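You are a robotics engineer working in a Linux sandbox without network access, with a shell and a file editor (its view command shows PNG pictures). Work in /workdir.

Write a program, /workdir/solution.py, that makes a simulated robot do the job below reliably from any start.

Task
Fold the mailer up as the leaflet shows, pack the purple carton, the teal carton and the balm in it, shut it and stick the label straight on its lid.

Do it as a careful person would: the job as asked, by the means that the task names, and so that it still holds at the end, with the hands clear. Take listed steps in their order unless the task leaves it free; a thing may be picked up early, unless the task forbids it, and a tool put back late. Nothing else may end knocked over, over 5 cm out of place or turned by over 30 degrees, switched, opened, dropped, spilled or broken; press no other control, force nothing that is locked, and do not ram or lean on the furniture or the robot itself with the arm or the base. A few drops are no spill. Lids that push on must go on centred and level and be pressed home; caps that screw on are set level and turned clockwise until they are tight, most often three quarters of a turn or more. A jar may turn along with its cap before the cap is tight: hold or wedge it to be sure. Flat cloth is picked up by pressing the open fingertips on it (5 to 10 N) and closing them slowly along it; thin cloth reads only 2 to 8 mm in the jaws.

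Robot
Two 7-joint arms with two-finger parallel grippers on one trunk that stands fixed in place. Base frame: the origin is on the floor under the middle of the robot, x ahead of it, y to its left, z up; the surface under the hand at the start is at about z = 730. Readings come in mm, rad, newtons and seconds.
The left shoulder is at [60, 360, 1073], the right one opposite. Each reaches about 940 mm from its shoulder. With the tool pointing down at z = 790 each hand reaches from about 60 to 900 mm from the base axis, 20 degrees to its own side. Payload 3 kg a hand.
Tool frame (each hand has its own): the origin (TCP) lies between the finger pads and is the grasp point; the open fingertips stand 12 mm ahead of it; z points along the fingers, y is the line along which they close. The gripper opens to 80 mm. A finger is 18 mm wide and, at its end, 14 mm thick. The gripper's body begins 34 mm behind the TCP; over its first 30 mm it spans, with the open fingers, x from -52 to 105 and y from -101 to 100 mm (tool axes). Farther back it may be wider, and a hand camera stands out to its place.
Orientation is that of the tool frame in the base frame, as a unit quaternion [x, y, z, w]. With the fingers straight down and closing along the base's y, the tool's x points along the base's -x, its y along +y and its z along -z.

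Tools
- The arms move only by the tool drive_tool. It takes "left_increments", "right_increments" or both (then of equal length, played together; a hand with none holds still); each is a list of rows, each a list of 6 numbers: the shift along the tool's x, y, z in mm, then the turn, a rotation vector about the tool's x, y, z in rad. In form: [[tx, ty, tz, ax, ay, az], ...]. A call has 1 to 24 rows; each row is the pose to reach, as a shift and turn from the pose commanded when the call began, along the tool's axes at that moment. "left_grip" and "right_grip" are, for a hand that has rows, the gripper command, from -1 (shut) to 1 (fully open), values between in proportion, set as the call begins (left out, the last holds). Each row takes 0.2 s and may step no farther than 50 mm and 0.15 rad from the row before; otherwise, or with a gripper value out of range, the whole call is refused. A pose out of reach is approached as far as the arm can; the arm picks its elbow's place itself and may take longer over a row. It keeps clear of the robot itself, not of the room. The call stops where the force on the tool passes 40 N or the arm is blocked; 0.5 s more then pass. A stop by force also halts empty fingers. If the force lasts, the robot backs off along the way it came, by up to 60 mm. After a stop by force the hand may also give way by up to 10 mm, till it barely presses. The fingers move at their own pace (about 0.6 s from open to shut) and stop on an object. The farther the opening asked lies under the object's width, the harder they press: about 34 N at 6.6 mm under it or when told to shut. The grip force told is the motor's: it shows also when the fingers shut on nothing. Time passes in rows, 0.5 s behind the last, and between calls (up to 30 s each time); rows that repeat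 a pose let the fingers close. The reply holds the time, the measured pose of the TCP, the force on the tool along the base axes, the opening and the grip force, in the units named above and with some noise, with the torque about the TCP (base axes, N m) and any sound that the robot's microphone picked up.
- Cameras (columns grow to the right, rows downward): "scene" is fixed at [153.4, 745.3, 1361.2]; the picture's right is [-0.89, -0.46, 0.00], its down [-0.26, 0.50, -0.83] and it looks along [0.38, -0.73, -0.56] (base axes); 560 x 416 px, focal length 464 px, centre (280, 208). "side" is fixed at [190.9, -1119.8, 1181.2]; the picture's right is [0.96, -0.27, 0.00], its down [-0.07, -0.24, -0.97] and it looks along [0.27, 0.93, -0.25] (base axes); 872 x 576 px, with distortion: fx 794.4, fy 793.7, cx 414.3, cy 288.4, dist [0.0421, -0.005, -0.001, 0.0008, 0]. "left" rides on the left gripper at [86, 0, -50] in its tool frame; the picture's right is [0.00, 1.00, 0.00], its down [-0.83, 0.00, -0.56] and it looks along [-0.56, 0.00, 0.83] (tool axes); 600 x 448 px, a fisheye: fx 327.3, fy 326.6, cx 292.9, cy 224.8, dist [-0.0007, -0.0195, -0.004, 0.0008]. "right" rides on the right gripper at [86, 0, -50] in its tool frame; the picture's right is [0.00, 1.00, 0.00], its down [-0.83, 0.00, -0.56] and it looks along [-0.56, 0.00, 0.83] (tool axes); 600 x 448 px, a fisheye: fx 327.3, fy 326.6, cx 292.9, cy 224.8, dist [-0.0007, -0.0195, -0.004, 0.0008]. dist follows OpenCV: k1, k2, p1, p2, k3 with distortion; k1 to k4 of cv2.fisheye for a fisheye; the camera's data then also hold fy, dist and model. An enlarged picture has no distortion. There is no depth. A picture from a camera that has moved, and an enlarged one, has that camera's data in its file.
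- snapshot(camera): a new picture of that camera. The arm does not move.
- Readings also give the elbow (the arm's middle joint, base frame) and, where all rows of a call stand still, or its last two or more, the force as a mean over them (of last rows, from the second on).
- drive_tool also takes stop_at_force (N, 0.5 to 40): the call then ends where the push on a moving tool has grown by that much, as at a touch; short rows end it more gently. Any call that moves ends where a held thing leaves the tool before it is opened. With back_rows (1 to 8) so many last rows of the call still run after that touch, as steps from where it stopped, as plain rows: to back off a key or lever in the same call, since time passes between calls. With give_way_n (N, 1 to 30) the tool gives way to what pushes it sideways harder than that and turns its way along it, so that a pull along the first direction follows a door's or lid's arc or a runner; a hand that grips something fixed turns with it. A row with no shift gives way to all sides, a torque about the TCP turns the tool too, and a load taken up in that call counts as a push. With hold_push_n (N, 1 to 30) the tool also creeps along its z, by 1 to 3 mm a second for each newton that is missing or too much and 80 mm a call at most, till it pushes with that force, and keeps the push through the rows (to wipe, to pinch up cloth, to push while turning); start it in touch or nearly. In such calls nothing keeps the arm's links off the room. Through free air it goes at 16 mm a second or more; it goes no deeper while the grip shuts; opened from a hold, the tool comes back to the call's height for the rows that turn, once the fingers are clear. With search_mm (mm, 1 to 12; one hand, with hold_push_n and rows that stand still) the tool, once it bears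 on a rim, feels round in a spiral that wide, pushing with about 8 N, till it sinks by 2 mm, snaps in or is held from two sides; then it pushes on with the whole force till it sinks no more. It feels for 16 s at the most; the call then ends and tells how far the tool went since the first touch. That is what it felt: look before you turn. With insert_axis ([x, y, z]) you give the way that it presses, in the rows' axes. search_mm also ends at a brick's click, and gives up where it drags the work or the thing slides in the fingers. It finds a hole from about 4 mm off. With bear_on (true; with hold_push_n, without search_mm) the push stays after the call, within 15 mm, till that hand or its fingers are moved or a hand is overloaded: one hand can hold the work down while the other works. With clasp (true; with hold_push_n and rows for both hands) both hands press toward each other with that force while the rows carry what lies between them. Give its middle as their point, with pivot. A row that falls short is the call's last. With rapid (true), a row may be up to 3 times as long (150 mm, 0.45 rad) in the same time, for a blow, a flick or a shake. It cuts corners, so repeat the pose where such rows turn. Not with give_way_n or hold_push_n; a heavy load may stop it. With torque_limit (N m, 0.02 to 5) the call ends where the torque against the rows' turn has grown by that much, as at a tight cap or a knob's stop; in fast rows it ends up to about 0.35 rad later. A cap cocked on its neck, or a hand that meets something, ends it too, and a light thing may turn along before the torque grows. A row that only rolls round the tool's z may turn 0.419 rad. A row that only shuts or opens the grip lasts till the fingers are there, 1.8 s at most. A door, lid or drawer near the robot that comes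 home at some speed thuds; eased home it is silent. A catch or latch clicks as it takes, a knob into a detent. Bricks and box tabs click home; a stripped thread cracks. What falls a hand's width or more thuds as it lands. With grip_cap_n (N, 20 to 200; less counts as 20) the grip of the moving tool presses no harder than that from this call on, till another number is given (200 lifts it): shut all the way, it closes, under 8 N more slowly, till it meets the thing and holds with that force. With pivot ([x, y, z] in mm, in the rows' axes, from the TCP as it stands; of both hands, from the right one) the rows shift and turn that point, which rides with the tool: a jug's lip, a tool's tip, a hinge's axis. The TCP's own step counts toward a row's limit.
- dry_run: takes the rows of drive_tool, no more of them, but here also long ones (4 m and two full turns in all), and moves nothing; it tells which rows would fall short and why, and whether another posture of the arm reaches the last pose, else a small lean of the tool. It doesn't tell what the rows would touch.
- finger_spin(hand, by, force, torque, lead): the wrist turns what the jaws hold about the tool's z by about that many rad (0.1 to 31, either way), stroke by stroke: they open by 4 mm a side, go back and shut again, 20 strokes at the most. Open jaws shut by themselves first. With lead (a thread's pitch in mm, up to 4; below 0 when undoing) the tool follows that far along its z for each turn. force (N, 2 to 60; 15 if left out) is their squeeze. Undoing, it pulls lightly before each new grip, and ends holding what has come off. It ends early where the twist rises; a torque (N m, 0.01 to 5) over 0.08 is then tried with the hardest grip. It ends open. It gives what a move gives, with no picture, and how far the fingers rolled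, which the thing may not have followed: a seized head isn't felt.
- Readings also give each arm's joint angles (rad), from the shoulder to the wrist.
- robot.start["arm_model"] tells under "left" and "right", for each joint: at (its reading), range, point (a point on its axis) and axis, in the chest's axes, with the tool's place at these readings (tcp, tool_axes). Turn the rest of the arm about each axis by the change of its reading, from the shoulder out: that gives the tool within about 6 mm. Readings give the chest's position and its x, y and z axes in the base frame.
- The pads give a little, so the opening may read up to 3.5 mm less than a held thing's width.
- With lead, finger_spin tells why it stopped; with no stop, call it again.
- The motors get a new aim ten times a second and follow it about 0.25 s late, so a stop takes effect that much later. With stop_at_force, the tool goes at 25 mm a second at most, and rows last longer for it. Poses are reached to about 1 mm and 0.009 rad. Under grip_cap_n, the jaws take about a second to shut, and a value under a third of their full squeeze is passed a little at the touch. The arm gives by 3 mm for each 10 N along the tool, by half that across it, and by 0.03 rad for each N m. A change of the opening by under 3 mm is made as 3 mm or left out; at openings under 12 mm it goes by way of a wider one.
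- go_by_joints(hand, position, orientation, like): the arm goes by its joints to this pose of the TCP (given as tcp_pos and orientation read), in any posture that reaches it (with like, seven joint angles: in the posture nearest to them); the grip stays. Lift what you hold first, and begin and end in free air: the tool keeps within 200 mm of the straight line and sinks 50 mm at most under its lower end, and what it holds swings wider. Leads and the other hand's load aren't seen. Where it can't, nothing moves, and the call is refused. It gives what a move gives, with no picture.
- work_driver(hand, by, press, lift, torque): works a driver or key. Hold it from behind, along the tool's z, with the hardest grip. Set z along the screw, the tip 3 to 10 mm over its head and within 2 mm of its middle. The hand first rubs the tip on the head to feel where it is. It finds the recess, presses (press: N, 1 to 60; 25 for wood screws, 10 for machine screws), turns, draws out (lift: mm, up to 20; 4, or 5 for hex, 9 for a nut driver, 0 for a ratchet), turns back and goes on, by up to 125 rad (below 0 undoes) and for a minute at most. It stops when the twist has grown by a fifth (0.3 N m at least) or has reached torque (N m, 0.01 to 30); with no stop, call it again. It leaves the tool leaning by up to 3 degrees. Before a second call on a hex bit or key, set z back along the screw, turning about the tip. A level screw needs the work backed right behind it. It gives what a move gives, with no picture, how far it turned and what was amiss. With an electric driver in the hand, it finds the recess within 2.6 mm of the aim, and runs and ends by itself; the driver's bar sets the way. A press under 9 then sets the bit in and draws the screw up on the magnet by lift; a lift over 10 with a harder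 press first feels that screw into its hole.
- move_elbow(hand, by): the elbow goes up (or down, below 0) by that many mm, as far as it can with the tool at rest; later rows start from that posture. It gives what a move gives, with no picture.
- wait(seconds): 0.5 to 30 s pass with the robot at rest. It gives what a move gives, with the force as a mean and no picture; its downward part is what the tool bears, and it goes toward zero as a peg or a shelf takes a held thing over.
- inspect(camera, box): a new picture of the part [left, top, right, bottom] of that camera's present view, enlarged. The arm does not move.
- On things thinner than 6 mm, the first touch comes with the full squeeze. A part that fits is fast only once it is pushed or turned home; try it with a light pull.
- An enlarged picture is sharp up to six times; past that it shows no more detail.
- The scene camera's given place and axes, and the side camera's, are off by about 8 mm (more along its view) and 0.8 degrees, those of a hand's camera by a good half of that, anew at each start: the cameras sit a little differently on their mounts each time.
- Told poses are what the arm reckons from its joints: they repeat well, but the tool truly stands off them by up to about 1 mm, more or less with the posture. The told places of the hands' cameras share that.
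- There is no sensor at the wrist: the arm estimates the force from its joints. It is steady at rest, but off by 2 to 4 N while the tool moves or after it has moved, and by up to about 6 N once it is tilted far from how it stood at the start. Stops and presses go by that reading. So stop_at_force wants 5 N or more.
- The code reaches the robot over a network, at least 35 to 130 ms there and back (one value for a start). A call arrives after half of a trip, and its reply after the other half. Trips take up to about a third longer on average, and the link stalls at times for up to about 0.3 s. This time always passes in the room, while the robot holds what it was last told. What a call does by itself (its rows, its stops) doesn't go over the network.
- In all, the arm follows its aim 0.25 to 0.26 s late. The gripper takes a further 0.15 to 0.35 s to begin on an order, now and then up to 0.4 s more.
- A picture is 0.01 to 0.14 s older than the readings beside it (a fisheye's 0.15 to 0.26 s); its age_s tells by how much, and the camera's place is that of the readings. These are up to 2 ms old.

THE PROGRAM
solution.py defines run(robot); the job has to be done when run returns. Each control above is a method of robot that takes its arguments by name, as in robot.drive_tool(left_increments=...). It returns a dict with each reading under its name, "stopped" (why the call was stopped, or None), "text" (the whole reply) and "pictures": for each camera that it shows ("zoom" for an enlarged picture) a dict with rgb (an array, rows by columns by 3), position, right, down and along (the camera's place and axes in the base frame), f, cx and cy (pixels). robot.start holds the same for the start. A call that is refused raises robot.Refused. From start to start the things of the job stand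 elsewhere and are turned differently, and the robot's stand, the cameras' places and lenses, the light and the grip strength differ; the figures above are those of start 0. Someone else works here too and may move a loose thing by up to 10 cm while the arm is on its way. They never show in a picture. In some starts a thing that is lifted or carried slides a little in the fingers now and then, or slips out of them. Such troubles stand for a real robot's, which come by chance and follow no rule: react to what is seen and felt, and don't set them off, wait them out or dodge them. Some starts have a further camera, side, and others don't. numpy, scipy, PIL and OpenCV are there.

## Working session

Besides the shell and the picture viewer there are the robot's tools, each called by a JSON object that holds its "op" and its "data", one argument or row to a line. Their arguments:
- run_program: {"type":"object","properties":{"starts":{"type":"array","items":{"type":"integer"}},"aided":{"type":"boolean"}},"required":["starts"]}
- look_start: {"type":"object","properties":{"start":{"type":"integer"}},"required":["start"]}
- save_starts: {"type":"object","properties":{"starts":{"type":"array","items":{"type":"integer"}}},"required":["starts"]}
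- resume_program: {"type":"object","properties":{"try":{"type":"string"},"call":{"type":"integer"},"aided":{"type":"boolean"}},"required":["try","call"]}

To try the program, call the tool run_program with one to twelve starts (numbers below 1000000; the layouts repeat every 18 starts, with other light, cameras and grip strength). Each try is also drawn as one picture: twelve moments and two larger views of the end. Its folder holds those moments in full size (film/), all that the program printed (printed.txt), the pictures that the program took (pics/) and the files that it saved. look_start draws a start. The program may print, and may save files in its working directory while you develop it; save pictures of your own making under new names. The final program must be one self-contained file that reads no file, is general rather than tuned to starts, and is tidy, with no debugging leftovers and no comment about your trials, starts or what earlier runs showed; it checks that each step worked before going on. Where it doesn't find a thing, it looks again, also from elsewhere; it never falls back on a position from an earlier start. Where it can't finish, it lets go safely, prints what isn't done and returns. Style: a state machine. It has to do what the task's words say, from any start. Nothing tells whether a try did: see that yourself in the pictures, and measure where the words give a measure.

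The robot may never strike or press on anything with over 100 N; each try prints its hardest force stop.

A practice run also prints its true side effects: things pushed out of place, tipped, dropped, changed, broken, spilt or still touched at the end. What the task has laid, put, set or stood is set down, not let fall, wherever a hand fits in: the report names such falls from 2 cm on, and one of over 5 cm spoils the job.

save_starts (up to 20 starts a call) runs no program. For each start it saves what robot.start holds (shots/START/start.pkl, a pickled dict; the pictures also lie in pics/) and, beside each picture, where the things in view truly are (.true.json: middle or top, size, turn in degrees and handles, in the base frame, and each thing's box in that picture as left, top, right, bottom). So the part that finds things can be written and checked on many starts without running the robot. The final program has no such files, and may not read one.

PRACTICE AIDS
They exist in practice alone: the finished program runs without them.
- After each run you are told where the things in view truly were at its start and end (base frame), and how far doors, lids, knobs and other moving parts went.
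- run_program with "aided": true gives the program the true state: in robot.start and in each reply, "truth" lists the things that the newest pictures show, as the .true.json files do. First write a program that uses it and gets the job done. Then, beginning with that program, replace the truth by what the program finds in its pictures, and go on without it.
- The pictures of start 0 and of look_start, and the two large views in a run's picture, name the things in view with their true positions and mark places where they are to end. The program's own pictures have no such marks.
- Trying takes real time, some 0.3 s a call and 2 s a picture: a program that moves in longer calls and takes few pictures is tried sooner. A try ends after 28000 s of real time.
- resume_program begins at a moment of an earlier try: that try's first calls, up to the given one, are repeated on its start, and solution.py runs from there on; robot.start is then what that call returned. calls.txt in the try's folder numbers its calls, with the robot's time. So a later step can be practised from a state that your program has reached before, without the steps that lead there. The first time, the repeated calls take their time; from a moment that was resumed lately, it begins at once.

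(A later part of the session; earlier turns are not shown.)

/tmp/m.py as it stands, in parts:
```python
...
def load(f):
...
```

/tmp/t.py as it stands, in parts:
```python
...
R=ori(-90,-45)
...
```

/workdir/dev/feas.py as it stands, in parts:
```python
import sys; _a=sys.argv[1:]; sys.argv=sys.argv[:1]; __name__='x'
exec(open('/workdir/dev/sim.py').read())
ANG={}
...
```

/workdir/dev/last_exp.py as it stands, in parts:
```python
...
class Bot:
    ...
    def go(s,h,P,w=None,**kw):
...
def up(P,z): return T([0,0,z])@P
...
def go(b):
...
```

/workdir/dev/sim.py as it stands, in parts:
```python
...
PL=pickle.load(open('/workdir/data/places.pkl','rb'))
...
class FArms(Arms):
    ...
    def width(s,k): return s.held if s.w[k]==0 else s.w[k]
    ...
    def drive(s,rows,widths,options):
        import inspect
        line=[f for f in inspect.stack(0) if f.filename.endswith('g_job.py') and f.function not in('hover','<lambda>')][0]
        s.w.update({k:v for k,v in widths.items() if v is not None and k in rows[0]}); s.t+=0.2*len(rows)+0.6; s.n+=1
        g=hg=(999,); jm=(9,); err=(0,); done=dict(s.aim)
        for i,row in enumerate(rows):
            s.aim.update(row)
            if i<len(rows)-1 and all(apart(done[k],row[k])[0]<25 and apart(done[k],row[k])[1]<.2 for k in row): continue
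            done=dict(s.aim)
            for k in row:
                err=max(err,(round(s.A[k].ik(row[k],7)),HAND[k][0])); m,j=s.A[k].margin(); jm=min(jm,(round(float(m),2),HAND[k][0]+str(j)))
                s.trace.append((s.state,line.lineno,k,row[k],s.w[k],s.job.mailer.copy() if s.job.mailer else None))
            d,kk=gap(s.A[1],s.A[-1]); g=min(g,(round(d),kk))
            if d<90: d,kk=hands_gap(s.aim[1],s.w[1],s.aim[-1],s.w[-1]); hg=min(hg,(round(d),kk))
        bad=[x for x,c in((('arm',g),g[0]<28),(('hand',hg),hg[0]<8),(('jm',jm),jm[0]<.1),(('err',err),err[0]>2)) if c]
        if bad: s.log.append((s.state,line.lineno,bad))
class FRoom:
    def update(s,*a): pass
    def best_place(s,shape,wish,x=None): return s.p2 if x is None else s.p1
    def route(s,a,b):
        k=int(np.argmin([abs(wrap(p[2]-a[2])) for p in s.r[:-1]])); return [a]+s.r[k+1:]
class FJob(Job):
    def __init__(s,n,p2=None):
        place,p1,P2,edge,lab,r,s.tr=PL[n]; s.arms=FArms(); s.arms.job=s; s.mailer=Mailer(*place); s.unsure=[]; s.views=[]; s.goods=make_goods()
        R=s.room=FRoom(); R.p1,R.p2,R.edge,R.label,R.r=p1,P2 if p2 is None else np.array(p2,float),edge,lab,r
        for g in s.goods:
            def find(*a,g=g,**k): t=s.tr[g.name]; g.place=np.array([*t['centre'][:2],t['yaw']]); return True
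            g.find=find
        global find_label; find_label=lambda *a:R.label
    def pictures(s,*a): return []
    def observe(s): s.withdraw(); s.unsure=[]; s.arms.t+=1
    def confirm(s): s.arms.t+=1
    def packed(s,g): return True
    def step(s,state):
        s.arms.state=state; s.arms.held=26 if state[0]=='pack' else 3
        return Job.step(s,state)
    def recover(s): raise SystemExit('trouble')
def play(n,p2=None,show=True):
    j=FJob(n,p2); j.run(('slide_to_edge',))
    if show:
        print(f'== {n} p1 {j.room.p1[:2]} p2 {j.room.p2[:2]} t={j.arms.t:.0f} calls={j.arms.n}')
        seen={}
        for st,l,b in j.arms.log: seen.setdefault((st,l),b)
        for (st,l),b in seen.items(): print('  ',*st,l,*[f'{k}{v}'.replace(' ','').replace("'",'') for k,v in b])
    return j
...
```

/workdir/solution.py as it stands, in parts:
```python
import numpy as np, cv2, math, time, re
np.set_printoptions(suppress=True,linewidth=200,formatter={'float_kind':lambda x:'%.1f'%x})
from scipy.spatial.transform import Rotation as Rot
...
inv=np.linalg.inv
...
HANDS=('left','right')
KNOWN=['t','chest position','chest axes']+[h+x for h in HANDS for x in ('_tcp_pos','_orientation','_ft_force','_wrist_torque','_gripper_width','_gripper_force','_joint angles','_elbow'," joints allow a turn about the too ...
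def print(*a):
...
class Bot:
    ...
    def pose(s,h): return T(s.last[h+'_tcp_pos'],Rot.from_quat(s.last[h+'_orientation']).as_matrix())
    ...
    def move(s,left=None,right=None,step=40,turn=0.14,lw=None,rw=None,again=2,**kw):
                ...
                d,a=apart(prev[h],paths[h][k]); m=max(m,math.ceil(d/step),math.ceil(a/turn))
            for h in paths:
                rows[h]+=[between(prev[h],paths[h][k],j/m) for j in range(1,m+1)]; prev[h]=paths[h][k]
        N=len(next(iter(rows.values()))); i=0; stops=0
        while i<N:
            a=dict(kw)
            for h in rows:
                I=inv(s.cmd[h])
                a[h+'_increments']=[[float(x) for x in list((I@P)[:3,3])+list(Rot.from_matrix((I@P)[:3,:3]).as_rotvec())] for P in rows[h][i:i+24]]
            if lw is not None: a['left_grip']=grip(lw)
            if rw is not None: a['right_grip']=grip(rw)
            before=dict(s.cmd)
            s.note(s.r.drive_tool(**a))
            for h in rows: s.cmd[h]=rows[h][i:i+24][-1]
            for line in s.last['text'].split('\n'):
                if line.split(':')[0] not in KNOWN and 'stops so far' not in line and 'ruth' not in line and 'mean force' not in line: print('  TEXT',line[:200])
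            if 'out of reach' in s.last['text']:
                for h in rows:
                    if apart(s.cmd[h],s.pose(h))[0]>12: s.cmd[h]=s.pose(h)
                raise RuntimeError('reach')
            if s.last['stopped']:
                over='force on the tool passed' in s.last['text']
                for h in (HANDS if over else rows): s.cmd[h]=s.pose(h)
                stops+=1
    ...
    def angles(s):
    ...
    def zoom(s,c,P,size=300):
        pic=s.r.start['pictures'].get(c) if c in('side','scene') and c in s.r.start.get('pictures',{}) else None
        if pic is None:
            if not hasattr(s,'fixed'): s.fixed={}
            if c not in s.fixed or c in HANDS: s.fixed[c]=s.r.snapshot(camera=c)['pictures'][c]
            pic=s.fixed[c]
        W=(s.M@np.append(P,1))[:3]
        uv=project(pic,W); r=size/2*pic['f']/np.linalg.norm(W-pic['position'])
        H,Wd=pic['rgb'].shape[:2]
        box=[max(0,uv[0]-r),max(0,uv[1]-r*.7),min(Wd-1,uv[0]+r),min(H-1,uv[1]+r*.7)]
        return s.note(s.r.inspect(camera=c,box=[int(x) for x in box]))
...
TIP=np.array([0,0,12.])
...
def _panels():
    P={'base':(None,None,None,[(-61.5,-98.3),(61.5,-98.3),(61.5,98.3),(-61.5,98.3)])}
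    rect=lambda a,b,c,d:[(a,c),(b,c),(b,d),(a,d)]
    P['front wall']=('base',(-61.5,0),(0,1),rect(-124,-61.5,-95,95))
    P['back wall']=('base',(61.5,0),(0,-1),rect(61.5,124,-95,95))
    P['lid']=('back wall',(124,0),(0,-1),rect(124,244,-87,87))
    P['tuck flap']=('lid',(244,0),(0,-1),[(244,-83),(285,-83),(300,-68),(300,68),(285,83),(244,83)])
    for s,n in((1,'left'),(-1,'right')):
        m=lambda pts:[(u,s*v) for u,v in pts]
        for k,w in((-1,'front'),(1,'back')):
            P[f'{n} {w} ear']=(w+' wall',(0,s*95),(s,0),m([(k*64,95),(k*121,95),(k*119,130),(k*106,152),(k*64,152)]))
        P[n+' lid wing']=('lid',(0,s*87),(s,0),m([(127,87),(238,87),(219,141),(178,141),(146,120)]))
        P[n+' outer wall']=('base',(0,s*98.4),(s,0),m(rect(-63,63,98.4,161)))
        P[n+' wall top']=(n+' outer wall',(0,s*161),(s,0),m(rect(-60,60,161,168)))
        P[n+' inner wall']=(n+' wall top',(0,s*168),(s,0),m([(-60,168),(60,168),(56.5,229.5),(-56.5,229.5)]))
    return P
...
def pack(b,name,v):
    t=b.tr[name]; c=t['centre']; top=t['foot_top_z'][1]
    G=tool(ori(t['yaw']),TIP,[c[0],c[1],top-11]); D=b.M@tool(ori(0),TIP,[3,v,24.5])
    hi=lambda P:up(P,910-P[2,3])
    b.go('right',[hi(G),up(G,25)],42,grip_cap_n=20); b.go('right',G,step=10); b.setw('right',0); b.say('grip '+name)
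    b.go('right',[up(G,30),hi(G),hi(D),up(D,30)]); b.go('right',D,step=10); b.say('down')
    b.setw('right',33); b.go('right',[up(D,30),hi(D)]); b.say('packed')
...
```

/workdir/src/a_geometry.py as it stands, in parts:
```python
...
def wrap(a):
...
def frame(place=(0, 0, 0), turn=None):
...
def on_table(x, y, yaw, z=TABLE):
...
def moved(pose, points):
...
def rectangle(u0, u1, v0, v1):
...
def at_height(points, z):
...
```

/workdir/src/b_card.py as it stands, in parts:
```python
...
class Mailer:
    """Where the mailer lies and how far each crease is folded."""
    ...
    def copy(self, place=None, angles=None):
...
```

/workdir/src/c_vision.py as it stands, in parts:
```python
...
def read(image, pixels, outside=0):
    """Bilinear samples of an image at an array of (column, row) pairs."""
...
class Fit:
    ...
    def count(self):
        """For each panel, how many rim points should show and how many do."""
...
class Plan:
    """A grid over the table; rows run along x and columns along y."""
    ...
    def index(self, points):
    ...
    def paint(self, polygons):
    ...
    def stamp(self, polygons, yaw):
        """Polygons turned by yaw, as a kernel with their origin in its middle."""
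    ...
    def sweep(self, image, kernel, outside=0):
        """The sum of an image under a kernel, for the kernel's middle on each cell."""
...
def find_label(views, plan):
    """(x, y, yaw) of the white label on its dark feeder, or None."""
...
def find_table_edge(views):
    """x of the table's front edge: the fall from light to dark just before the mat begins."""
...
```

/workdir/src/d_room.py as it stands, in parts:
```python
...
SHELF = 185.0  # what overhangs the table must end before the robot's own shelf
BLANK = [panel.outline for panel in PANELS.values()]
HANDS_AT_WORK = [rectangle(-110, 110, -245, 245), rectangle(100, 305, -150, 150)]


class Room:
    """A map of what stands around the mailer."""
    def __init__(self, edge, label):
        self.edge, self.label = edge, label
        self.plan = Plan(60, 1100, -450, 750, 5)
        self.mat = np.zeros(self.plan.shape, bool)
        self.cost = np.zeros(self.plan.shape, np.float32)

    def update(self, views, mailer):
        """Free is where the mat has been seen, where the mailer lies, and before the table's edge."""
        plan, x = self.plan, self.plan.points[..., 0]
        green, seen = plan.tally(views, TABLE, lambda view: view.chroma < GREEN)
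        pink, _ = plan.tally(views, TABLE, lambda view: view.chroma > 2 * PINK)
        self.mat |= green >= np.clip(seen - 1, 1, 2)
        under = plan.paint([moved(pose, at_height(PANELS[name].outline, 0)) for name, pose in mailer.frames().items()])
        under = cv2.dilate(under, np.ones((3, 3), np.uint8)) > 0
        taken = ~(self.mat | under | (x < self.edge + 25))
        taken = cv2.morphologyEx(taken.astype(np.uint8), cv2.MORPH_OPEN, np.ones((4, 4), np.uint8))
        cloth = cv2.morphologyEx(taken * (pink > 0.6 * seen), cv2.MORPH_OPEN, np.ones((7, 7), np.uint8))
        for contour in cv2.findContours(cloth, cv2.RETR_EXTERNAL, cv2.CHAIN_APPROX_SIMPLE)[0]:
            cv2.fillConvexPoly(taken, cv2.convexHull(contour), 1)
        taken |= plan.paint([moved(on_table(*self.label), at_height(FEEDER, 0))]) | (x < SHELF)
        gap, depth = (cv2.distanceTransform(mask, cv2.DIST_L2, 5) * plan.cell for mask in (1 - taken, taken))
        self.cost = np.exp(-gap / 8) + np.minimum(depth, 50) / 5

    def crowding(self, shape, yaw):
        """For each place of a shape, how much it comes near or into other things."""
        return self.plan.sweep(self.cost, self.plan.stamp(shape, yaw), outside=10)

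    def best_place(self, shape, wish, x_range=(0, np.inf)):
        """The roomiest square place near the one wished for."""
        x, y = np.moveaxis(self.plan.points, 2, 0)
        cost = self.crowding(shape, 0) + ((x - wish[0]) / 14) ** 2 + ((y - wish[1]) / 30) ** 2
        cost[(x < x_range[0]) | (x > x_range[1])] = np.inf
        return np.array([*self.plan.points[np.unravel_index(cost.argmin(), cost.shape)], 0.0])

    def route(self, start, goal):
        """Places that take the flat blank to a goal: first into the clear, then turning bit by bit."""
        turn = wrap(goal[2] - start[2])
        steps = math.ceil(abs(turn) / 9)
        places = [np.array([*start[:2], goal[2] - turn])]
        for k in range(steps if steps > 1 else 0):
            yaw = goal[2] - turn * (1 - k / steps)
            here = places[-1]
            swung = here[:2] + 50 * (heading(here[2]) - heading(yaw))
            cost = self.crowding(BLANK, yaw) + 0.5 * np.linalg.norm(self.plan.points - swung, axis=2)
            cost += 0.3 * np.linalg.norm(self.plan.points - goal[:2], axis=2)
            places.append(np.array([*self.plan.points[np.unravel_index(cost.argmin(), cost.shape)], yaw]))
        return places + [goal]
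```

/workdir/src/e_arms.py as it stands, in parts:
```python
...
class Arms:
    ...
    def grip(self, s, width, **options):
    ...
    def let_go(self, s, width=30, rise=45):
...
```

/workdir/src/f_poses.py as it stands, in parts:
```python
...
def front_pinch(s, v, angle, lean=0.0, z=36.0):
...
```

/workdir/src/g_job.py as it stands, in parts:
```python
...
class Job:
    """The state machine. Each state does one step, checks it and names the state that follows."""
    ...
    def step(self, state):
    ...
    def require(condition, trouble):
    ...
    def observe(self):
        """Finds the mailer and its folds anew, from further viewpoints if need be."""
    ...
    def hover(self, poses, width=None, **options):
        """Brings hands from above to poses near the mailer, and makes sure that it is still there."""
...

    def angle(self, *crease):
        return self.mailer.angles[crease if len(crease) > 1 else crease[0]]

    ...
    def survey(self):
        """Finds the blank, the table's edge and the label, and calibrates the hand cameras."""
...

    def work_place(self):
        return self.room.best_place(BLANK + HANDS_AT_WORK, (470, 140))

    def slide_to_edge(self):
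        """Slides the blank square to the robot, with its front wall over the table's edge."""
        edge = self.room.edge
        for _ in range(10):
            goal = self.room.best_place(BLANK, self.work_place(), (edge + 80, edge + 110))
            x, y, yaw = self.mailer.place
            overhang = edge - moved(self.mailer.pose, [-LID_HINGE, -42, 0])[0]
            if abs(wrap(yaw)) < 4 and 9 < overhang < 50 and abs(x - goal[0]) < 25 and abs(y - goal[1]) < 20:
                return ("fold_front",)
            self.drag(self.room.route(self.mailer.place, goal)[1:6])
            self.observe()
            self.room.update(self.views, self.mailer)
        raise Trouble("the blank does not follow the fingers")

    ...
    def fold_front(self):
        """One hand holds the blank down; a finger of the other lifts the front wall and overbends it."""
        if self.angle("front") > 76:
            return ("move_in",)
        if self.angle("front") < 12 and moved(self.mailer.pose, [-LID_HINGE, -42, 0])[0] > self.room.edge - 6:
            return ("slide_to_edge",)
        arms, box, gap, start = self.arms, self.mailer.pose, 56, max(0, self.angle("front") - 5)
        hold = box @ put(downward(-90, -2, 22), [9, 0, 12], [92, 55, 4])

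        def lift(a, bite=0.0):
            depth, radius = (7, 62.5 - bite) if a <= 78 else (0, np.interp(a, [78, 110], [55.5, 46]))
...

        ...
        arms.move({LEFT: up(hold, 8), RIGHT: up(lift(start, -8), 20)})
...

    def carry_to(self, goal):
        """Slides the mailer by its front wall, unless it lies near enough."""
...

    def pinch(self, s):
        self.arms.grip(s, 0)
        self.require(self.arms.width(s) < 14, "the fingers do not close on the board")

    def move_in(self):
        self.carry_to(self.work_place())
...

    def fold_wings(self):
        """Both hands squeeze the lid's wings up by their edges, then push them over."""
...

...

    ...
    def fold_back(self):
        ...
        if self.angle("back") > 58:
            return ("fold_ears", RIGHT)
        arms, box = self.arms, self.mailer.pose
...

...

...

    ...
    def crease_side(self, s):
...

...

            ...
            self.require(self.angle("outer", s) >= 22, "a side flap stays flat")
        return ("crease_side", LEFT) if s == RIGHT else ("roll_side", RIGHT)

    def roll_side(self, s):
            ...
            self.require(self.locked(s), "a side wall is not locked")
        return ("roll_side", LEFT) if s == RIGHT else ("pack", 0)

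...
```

View /workdir/v/a.png

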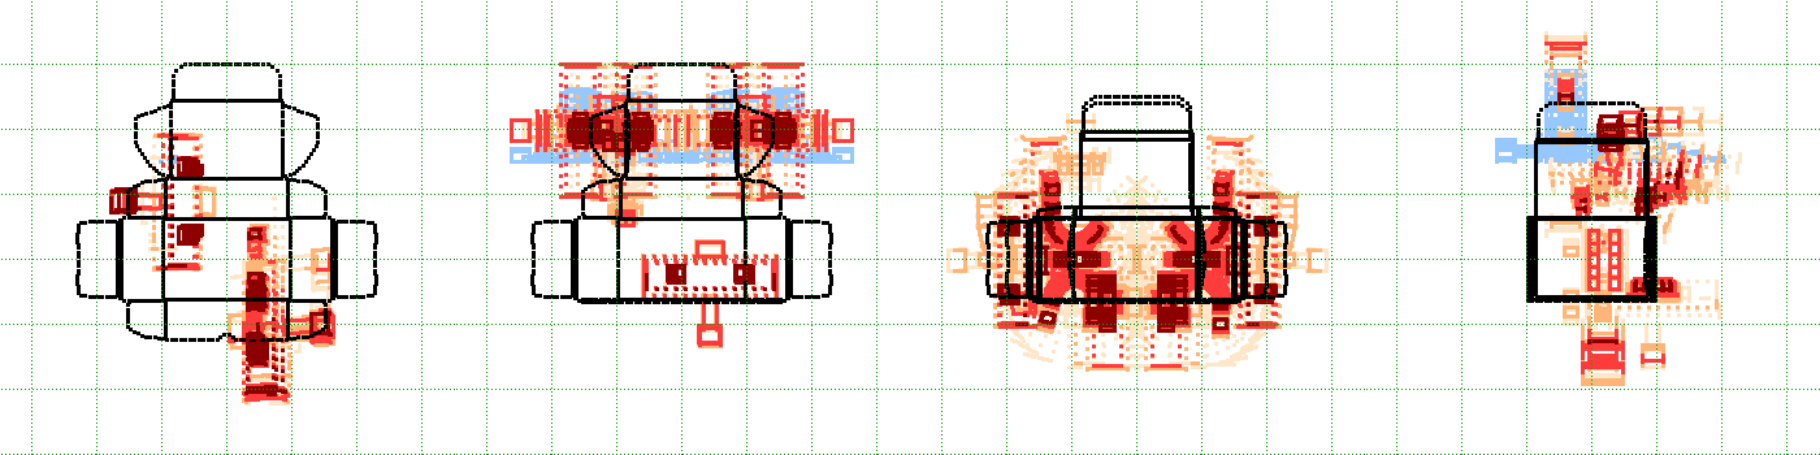

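```bash
cd /workdir; python - <<'E'
s=open('/workdir/src/d_room.py').read()
s=s.replace('''HANDS_AT_WORK = [rectangle(-110, 110, -245, 245), rectangle(100, 305, -150, 150)]
''','''
# For each part of the job: the table that it needs, and what the hands sweep at a low height.
SPACE = {
    "front": (BLANK, [rectangle(-130, 190, -170, 190)]),
    "lid": (BLANK, [rectangle(95, 300, -190, 190), rectangle(180, 220, -268, 268)]),
    "sides": ([rectangle(-63, 63, -232, 232), rectangle(-63, 252, -92, 92)],
              [rectangle(-105, 105, -248, 248), rectangle(100, 190, -180, 180)]),
    "shutting": ([rectangle(-65, 240, -100, 100), rectangle(240, 290, 0, 80)],
                 [rectangle(-195, 240, -130, 100), rectangle(60, 235, -230, -100)]),
}
''')
s=s.replace('''        self.cost = np.zeros(self.plan.shape, np.float32)
''','''        self.things = self.tall_things = None
''')
a=s.index('        for contour in cv2.findContours(cloth'); b=s.index('    def route(')
s=s[:a]+'''        for contour in cv2.findContours(cloth, cv2.RETR_EXTERNAL, cv2.CHAIN_APPROX_SIMPLE)[0]:
            cv2.fillConvexPoly(cloth, cv2.convexHull(contour), 1)
        feeder = plan.paint([moved(on_table(*self.label), at_height(FEEDER, 0))])
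        self.things = self.nearness(taken | cloth | feeder | (x < SHELF))
        self.tall_things = self.nearness(feeder | cv2.erode(cloth, np.ones((9, 9), np.uint8)))

    def nearness(self, taken):
        gap, depth = (cv2.distanceTransform(mask, cv2.DIST_L2, 5) * self.plan.cell for mask in (1 - taken, taken))
        return np.exp(-gap / 8) + np.minimum(depth, 50) / 5

    def crowding(self, shape, yaw):
        """For each place of a shape, how much it comes near or into other things."""
        return self.plan.sweep(self.things, self.plan.stamp(shape, yaw), outside=10)

    def cheapest(self, cost, yaw):
        return np.array([*self.plan.points[np.unravel_index(cost.argmin(), cost.shape)], yaw])

    def best_place(self, part, wish=(478, 125), x_range=(0, np.inf)):
        """A place, square to the robot, with room for a part of the job and near to where the arms work best."""
        table, hands = SPACE[part]
        x, y = np.moveaxis(self.plan.points, 2, 0)
        cost = self.crowding(table, 0) + self.plan.sweep(self.tall_things, self.plan.stamp(hands, 0))
        cost += ((x - wish[0]) / 8) ** 2 + ((y - wish[1]) / 22) ** 2
        cost[(x < x_range[0]) | (x > x_range[1])] = np.inf
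        return self.cheapest(cost, 0.0)

'''+s[b:]
s=s.replace('''            places.append(np.array([*self.plan.points[np.unravel_index(cost.argmin(), cost.shape)], yaw]))''','''            places.append(self.cheapest(cost, yaw))''')
open('/workdir/src/d_room.py','w').write(s)
s=open('/workdir/src/g_job.py').read()
s=s.replace('''    def work_place(self):
        return self.room.best_place(BLANK + HANDS_AT_WORK, (470, 140))

''','')
s=s.replace('''self.room.best_place(BLANK, self.work_place(), (edge + 80, edge + 110))''','''self.room.best_place("front", x_range=(edge + 80, edge + 110))''')
s=s.replace('''return ("move_in",)''','''return ("make_room", "lid", "fold_wings")''')
a=s.index('    def carry_to('); b=s.index('    def fold_wings')
s=s[:a]+'''    def make_room(self, part, *then):
        """Slides the mailer by its front wall to where the next part of the job has room."""
        arms = self.arms
        for _ in range(3):
            start, goal = self.mailer.place, self.room.best_place(part)
            if np.abs(start[:2] - goal[:2]).max() < 9 and abs(wrap(start[2] - goal[2])) < 3:
                break
            pinch = front_pinch(RIGHT, -32, self.angle("front"), z=40)
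            self.hover({RIGHT: up(self.mailer.pose @ pinch, 70)}, 44, grip_cap_n=200)
            arms.go(RIGHT, self.mailer.pose @ pinch, step=15)
            self.pinch(RIGHT)
            arms.go(RIGHT, on_table(*goal) @ pinch, step=10, turn=0.04)
            self.mailer = self.mailer.copy(goal)
            arms.let_go(RIGHT)
            self.observe()
            self.room.update(self.views, self.mailer)
        return then

'''+s[b:]
s=s.replace('''    def angle(self, *crease):''','''    def pinch(self, s):
        self.arms.grip(s, 0)
        self.require(self.arms.width(s) < 14, "the fingers do not close on the board")

    def angle(self, *crease):''')
s=s.replace('''return ("fold_ears", RIGHT)''','''return ("make_room", "sides", "fold_ears", RIGHT)''')
s=s.replace('''else ("roll_side", RIGHT)''','''else ("make_room", "sides", "roll_side", RIGHT)''')
s=s.replace('''else ("pack", 0)''','''else ("make_room", "shutting", "pack", 0)''')
open('/workdir/src/g_job.py','w').write(s)
s=open('/workdir/dev/sim.py').read()
a=s.index('class FRoom'); b=s.index('class FJob')
s=s[:a]+s[b:]
s=s.replace('''place,p1,P2,edge,lab,r,s.tr=PL[n];''','''place,room,s.tr=PL[n];''').replace('''        R=s.room=FRoom(); R.p1,R.p2,R.edge,R.label,R.r=p1,P2 if p2 is None else np.array(p2,float),edge,lab,r
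''','''        R=s.room=Room(0,0); R.__dict__.update(room); R.update=lambda *a:None; s.places=[]
''').replace('''        return Job.step(s,state)''','''        r=Job.step(s,state)
        if state[0] in('slide_to_edge','make_room'): s.places.append(tuple(int(x) for x in s.mailer.place[:2]))
        return r''').replace('''p1 {j.room.p1[:2]} p2 {j.room.p2[:2]}''','''{j.places}''')
open('/workdir/dev/sim.py','w').write(s)
E
cat > dev/places.py <<'E'
exec(open('/workdir/dev/t.py').read())
F=pickle.load(open('data/fits.pkl','rb')); out={}
for s in range(18):
    V,tr=survey(s); V[0].mounts.update(F[s][1]); m=Mailer(*F[s][0])
    lab=find_label([V[1],V[3],V[7]],Plan(250,950,-500,200,4)); edge=find_table_edge(V)
    room=Room(edge,lab); room.update(V,m)
    out[s]=(m.place,room.__dict__,{n:tr[n] for n in('purple carton','teal carton','balm')})
pickle.dump(out,open('data/places.pkl','wb'))
E
python dev/places.py; sed -i 's/jm\[0\]<.1)/jm[0]<.03)/; s/g\[0\]<28/g[0]<24/; s/hg\[0\]<8/hg[0]<1/' dev/sim.py; (python dev/sim.py 0 1 2 3 4 5 6 7 8 > /tmp/f1 &  python dev/sim.py 9 10 11 12 13 14 15 16 17 > /tmp/f2; wait); cat /tmp/f1 /tmp/f2 | awk '/^==/{printf "\n%s\n",$0;n=0;next} n++<7{printf "%s;",$0}'
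```

```text
== 0 [(455, 155), (480, 145), (475, 165), (475, 165), (480, 125)] t=608 calls=277

== 1 [(355, 90), (455, 70), (475, 60), (475, 60), (465, 125)] t=613 calls=277
   make_room shutting pack 0 84 arm(23,(5,6));
== 2 [(455, 150), (480, 145), (475, 160), (475, 160), (480, 130)] t=607 calls=277

== 3 [(450, 110), (480, 50), (475, 80), (475, 80), (480, 125)] t=612 calls=277

== 4 [(355, 185), (465, 170), (480, 200), (480, 200), (470, 140)] t=644 calls=292
   roll_side 1 407 arm(22,(5,6));   roll_side 1 419 arm(22,(5,6));   roll_side 1 421 arm(22,(5,6));
== 5 [(355, 120), (455, 95), (470, 100), (470, 100), (470, 130)] t=612 calls=277

== 6 [(350, 140), (435, 125), (465, 145), (465, 145), (445, 110)] t=606 calls=277

== 7 [(405, 160), (475, 155), (465, 165), (465, 165), (480, 130)] t=605 calls=277

== 8 [(405, 160), (455, 150), (470, 160), (470, 160), (465, 110)] t=609 calls=277

== 9 [(355, 200), (465, 190), (475, 205), (475, 205), (475, 145)] t=623 calls=284
   roll_side 1 407 arm(20,(5,6));   roll_side 1 419 arm(20,(5,6));   roll_side 1 421 arm(20,(5,6));
== 10 [(405, 230), (475, 225), (480, 250), (480, 250), (480, 180)] t=613 calls=277
   roll_side 1 407 arm(16,(5,6));   roll_side 1 419 arm(16,(5,6));   roll_side 1 421 arm(16,(5,6));   shut_lid 569 err(21,r);   shut_lid 570 err(14,r);   shut_lid 580 err(3,r);
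== 11 [(355, 130), (450, 130), (475, 145), (475, 145), (460, 125)] t=613 calls=277

== 12 [(455, 175), (480, 165), (480, 195), (480, 195), (480, 135)] t=606 calls=277
   roll_side 1 407 arm(23,(5,6));   roll_side 1 419 arm(23,(5,6));   roll_side 1 421 arm(23,(5,6));
== 13 [(405, 170), (470, 180), (470, 180), (470, 180), (475, 155)] t=601 calls=270

== 14 [(355, 255), (465, 235), (480, 260), (480, 260), (475, 170)] t=632 calls=284
   roll_side 1 407 arm(15,(5,6));   roll_side 1 419 arm(15,(5,6));   roll_side 1 421 arm(15,(5,6));   shut_lid 569 err(8,r);   shut_lid 580 jm(0.0,r2) err(471,r);   shut_lid 84 jm(0.0,r2) err(499,r);   take_label 90 jm(0.0,r2) err(512,r);
== 15 [(455, 120), (480, 95), (475, 105), (475, 105), (480, 125)] t=608 calls=277

== 16 [(480, 125), (480, 80), (475, 120), (475, 120), (475, 120)] t=597 calls=270

== 17 [(405, 185), (475, 180), (475, 195), (475, 195), (475, 130)] t=607 calls=277
   roll_side 1 407 arm(22,(5,6));   roll_side 1 419 arm(22,(5,6));   roll_side 1 421 arm(22,(5,6));
```

```bash
cd /workdir; python - <<'E'
s=open('/workdir/src/d_room.py').read()
s=s.replace('''# For each part of the job: the table that it needs, and what the hands sweep at a low height.''','''# For each part of the job: the table that it needs, what the hands sweep at a low height, and
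# where the arms reach it best.''')
s=s.replace('''[rectangle(-130, 190, -170, 190)]),''','''[rectangle(-130, 190, -170, 190)], (470, 135)),''')
s=s.replace('''rectangle(180, 220, -268, 268)]),''','''rectangle(180, 220, -268, 268)], (470, 125)),''')
s=s.replace('''rectangle(100, 190, -180, 180)]),''','''rectangle(100, 190, -180, 180)], (478, 125)),''')
s=s.replace('''rectangle(60, 235, -230, -100)]),''','''rectangle(60, 235, -230, -100)], (460, 115)),''')
s=s.replace('def best_place(self, part, wish=(478, 125), x_range','def best_place(self, part, x_range').replace('table, hands = SPACE[part]','table, hands, wish = SPACE[part]')
open('/workdir/src/d_room.py','w').write(s)
E
cat > dev/tail.py <<'E'


# ================= practice harness
import pickle,time,inspect,traceback
np.set_printoptions(suppress=True,linewidth=220,formatter={'float_kind':lambda x:'%.1f'%x})
_T0=time.time()
def print(*a): open('log.txt','a').write(' '.join(str(x) for x in a)+'\n')
def detail(*a): open('moves.txt','a').write(' '.join(str(x) for x in a)+'\n')
TN={'front':'front wall','back':'back wall','lid':'lid','tuck':'tuck flap'}; SH={'front':'F','back':'B','lid':'L','tuck':'T'}
for _s in HAND:
    for _e in WALL: TN['ear',_s,_e]=f'{HAND[_s]} {WALL[_e]} ear'; SH['ear',_s,_e]=HAND[_s][0]+WALL[_e][0]+'e'
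    for _k,_n in(('wing','lid wing'),('outer','outer wall'),('top','wall top'),('inner','inner wall')): TN[_k,_s]=f'{HAND[_s]} {_n}'; SH[_k,_s]=HAND[_s][0]+_k[0]
KNOWN=['t','chest position','chest axes']+[h+x for h in HAND.values() for x in ('_tcp_pos','_orientation','_ft_force','_wrist_torque','_gripper_width','_gripper_force','_joint angles','_elbow'," joints allow a turn about the tool's z of")]
class Spy:
    def __init__(s,r,n): s.r=r; s.start=r.start; s.Refused=r.Refused; s.n=n; s.tr={}; s.when={}; s.t=r.start['t']; s.job=None; s.pics=[]
    def __getattr__(s,k):
        def f(**a):
            r=getattr(s.r,k)(**a); s.n+=1; s.t=r.get('t',s.t)
            if k in('snapshot','inspect'):
                for t in r.get('truth',[]): s.tr[t['name']]=t; s.when[t['name']]=s.n
            elif s.job:
                fr=[x for x in inspect.stack(0) if x.lineno>JOB0 and x.lineno<JOB1 and x.function not in('hover','<lambda>','pinch','step','run')]
                I=inv(s.job.mailer.pose) if s.job.mailer else np.eye(4); o=''
                for h in HAND:
                    if HAND[h]+'_increments' in a or a.get('hand')==HAND[h]:
                        P=frame(r[HAND[h]+'_tcp_pos'],Rotation.from_quat(r[HAND[h]+'_orientation']).as_matrix())
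                        o+=f" {HAND[h][0].upper()}{np.round(moved(I@P,TIP)).astype(int)} F{np.round(I[:3,:3]@r[HAND[h]+'_ft_force']).astype(int)} w{r[HAND[h]+'_gripper_width']:.1f}"
                txt=[l[:160] for l in r['text'].split('\n') if l.split(':')[0] not in KNOWN and 'stops so far' not in l and 'ruth' not in l and 'mean force' not in l and l.strip()]
                detail(s.n,'%.0f'%s.t,fr[0].function if fr else '',fr[0].lineno-JOB0 if fr else 0,re.sub(r'\s+',' ',o).replace('[ ','['),*txt)
                if txt and k!='wait' and(r['stopped'] or 'heard' in r['text'] or 'reach' in r['text']): print('   !',s.n,fr[0].function if fr else '',fr[0].lineno-JOB0 if fr else 0,*txt)
            return r
        return f
class Dev(Job):
    KEEP=('mounts','unsure')
    def save(s,state):
        d=dict(state=state,n=s.robot.n,mounts=s.mounts,unsure=s.unsure,aim=s.arms.aim,mailer=s.mailer and (s.mailer.place,s.mailer.angles),room=s.room and s.room.__dict__,last={k:v for k,v in s.arms.last.items() if k not in('pictures','truth')},
               extra={k:v for k,v in s.__dict__.items() if k not in('robot','arms','mounts','unsure','mailer','room','goods','views')})
        pickle.dump(d,open(f'state_{s.robot.n}.pkl','wb'))
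    def load(s,d):
        s.mounts=d['mounts']; s.unsure=d['unsure']; s.arms.aim=d['aim']; s.arms.last=d['last']; s.__dict__.update(d.get('extra',{}))
        if d['mailer']: s.mailer=Mailer(*d['mailer'][0],d['mailer'][1])
        if d['room']: s.room=Room(0,0); s.room.__dict__.update(d['room'])
    def shot(s):
        for c in('scene','side'):
            try: s.robot.snapshot(camera=c)
            except s.robot.Refused: pass
    def step(s,state):
        if STOP and state[:len(STOP)]==STOP: return None
        s.save(state); print(f'[{s.robot.n} {s.robot.t:.0f}s/{time.time()-_T0:.0f}]',*state)
        try: return Job.step(s,state)
        except Trouble: s.shot(); print('   shot',s.robot.n); raise
    def pictures(s,sides=(LEFT,RIGHT)):
        V=Job.pictures(s,sides); n=s.robot.n
        pickle.dump(dict(sides=sides,hands={k:(s.arms.pose(k),s.arms.width(k)) for k in HAND},mounts=s.mounts,unsure=s.unsure,mailer=s.mailer and (s.mailer.place,s.mailer.angles),truth={k:v for k,v in s.robot.tr.items() if s.robot.when[k]>n-len(sides)}),open(f'look_{n}.pkl','wb'))
        return V
    def report(s,tag,fit):
        tr=s.robot.tr; m=fit.mailer; o=f'   {tag} {s.robot.n} {m.place} s{fit.share:.2f} d{fit.doubt:.1f}'
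        if 'mailer' in tr:
            t=tr['mailer']; e=m.place-[*t['centre'][:2],t['yaw']+90]; e[2]=wrap(e[2]); o+=f' err{e}'+(f" TILT{t['tilt']}" if t.get('tilt') else '')
        for k,a in m.angles.items():
            n='mailer '+TN[k]; t=tr[n]['now'] if n in tr and s.robot.when[n]>s.robot.n-2 else None
            if (abs(a)>3 or abs(t or 0)>3) and (k in s.fresh or t is not None and abs(a-t)>7): o+=f' {SH[k]}={a:.0f}'+(f'/{t:.0f}' if t is not None else '')
        print(re.sub(r'(?<=\S) +',' ',o).replace('[ ','['))
    def locate(s,views):
        s.fresh={k for c in s.unsure for k in c[0]}; fit=Job.locate(s,views); s.report('see',fit); return fit
    def survey(s):
        r=Job.survey(s); tr=s.robot.tr
        print('   edge %.1f'%s.room.edge,'label',s.room.label,'blank',s.mailer.place,tr.get('mailer',{}).get('centre'),tr.get('mailer',{}).get('yaw',0)+90,s.mounts[1],s.mounts[-1]); return r
    def packed(s,g):
        r=Job.packed(s,g); t=s.robot.tr.get(g.name)
        print('   packed',g.name,r,'%.2f'%g.score,moved(inv(s.mailer.pose),[*g.place[:2],730])[:2],t and (moved(inv(s.mailer.pose),t['centre']),t['yaw'],t['tilt'])); return r
def run(robot):
    d=pickle.load(open(RESUME,'rb')) if RESUME else None
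    spy=Spy(robot,d['n'] if d else 0); job=Dev(spy); spy.job=job
    try:
        if d: job.load(d)
        job.run((STATE or d['state']) if d else ('survey',))
    except Exception: print(traceback.format_exc())
    job.save(None); job.shot(); t=spy.tr.get('label')
    if t and job.mailer and t['centre'][2]<802: print('   label',moved(inv(job.mailer.pose),t['centre']),'turn',wrap(t['yaw']+90-job.mailer.place[2]),t.get('tilt'),t.get('foot_top_z'))
    print(f'END [{spy.n} {spy.t:.0f}s/{time.time()-_T0:.0f}]')
E
cat > dev/build.py <<'E'
"build.py final | [stop=state] [resume=TRY:N] [state=...] [extra=file]"
import sys,glob
a=dict(x.split('=',1) for x in sys.argv[1:] if '=' in x); F=sorted(glob.glob('/workdir/src/*.py')); parts=[open(f).read() for f in F]; src=''.join(parts)
if 'final' not in sys.argv:
    j0=sum(p.count('\n') for p in parts[:-1]); tup=lambda k:eval('('+a[k]+',)') if k in a else None
    res='/workdir/runs/%s/state_%s.pkl'%tuple(a['resume'].split(':')) if 'resume' in a else None
    src+=f"\nJOB0,JOB1={j0},{src.count(chr(10))}\nSTOP={tup('stop')!r}\nSTATE={tup('state')!r}\nRESUME={res!r}\n"+open('/workdir/dev/tail.py').read()
    if 'extra' in a: src+=open(a['extra']).read()
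open('/workdir/solution.py','w').write(src); compile(src,'s','exec')
E
python dev/build.py; df -h /workdir | tail -1
```

```text
/dev/vda        252G  2.5G   79G   3% /
```

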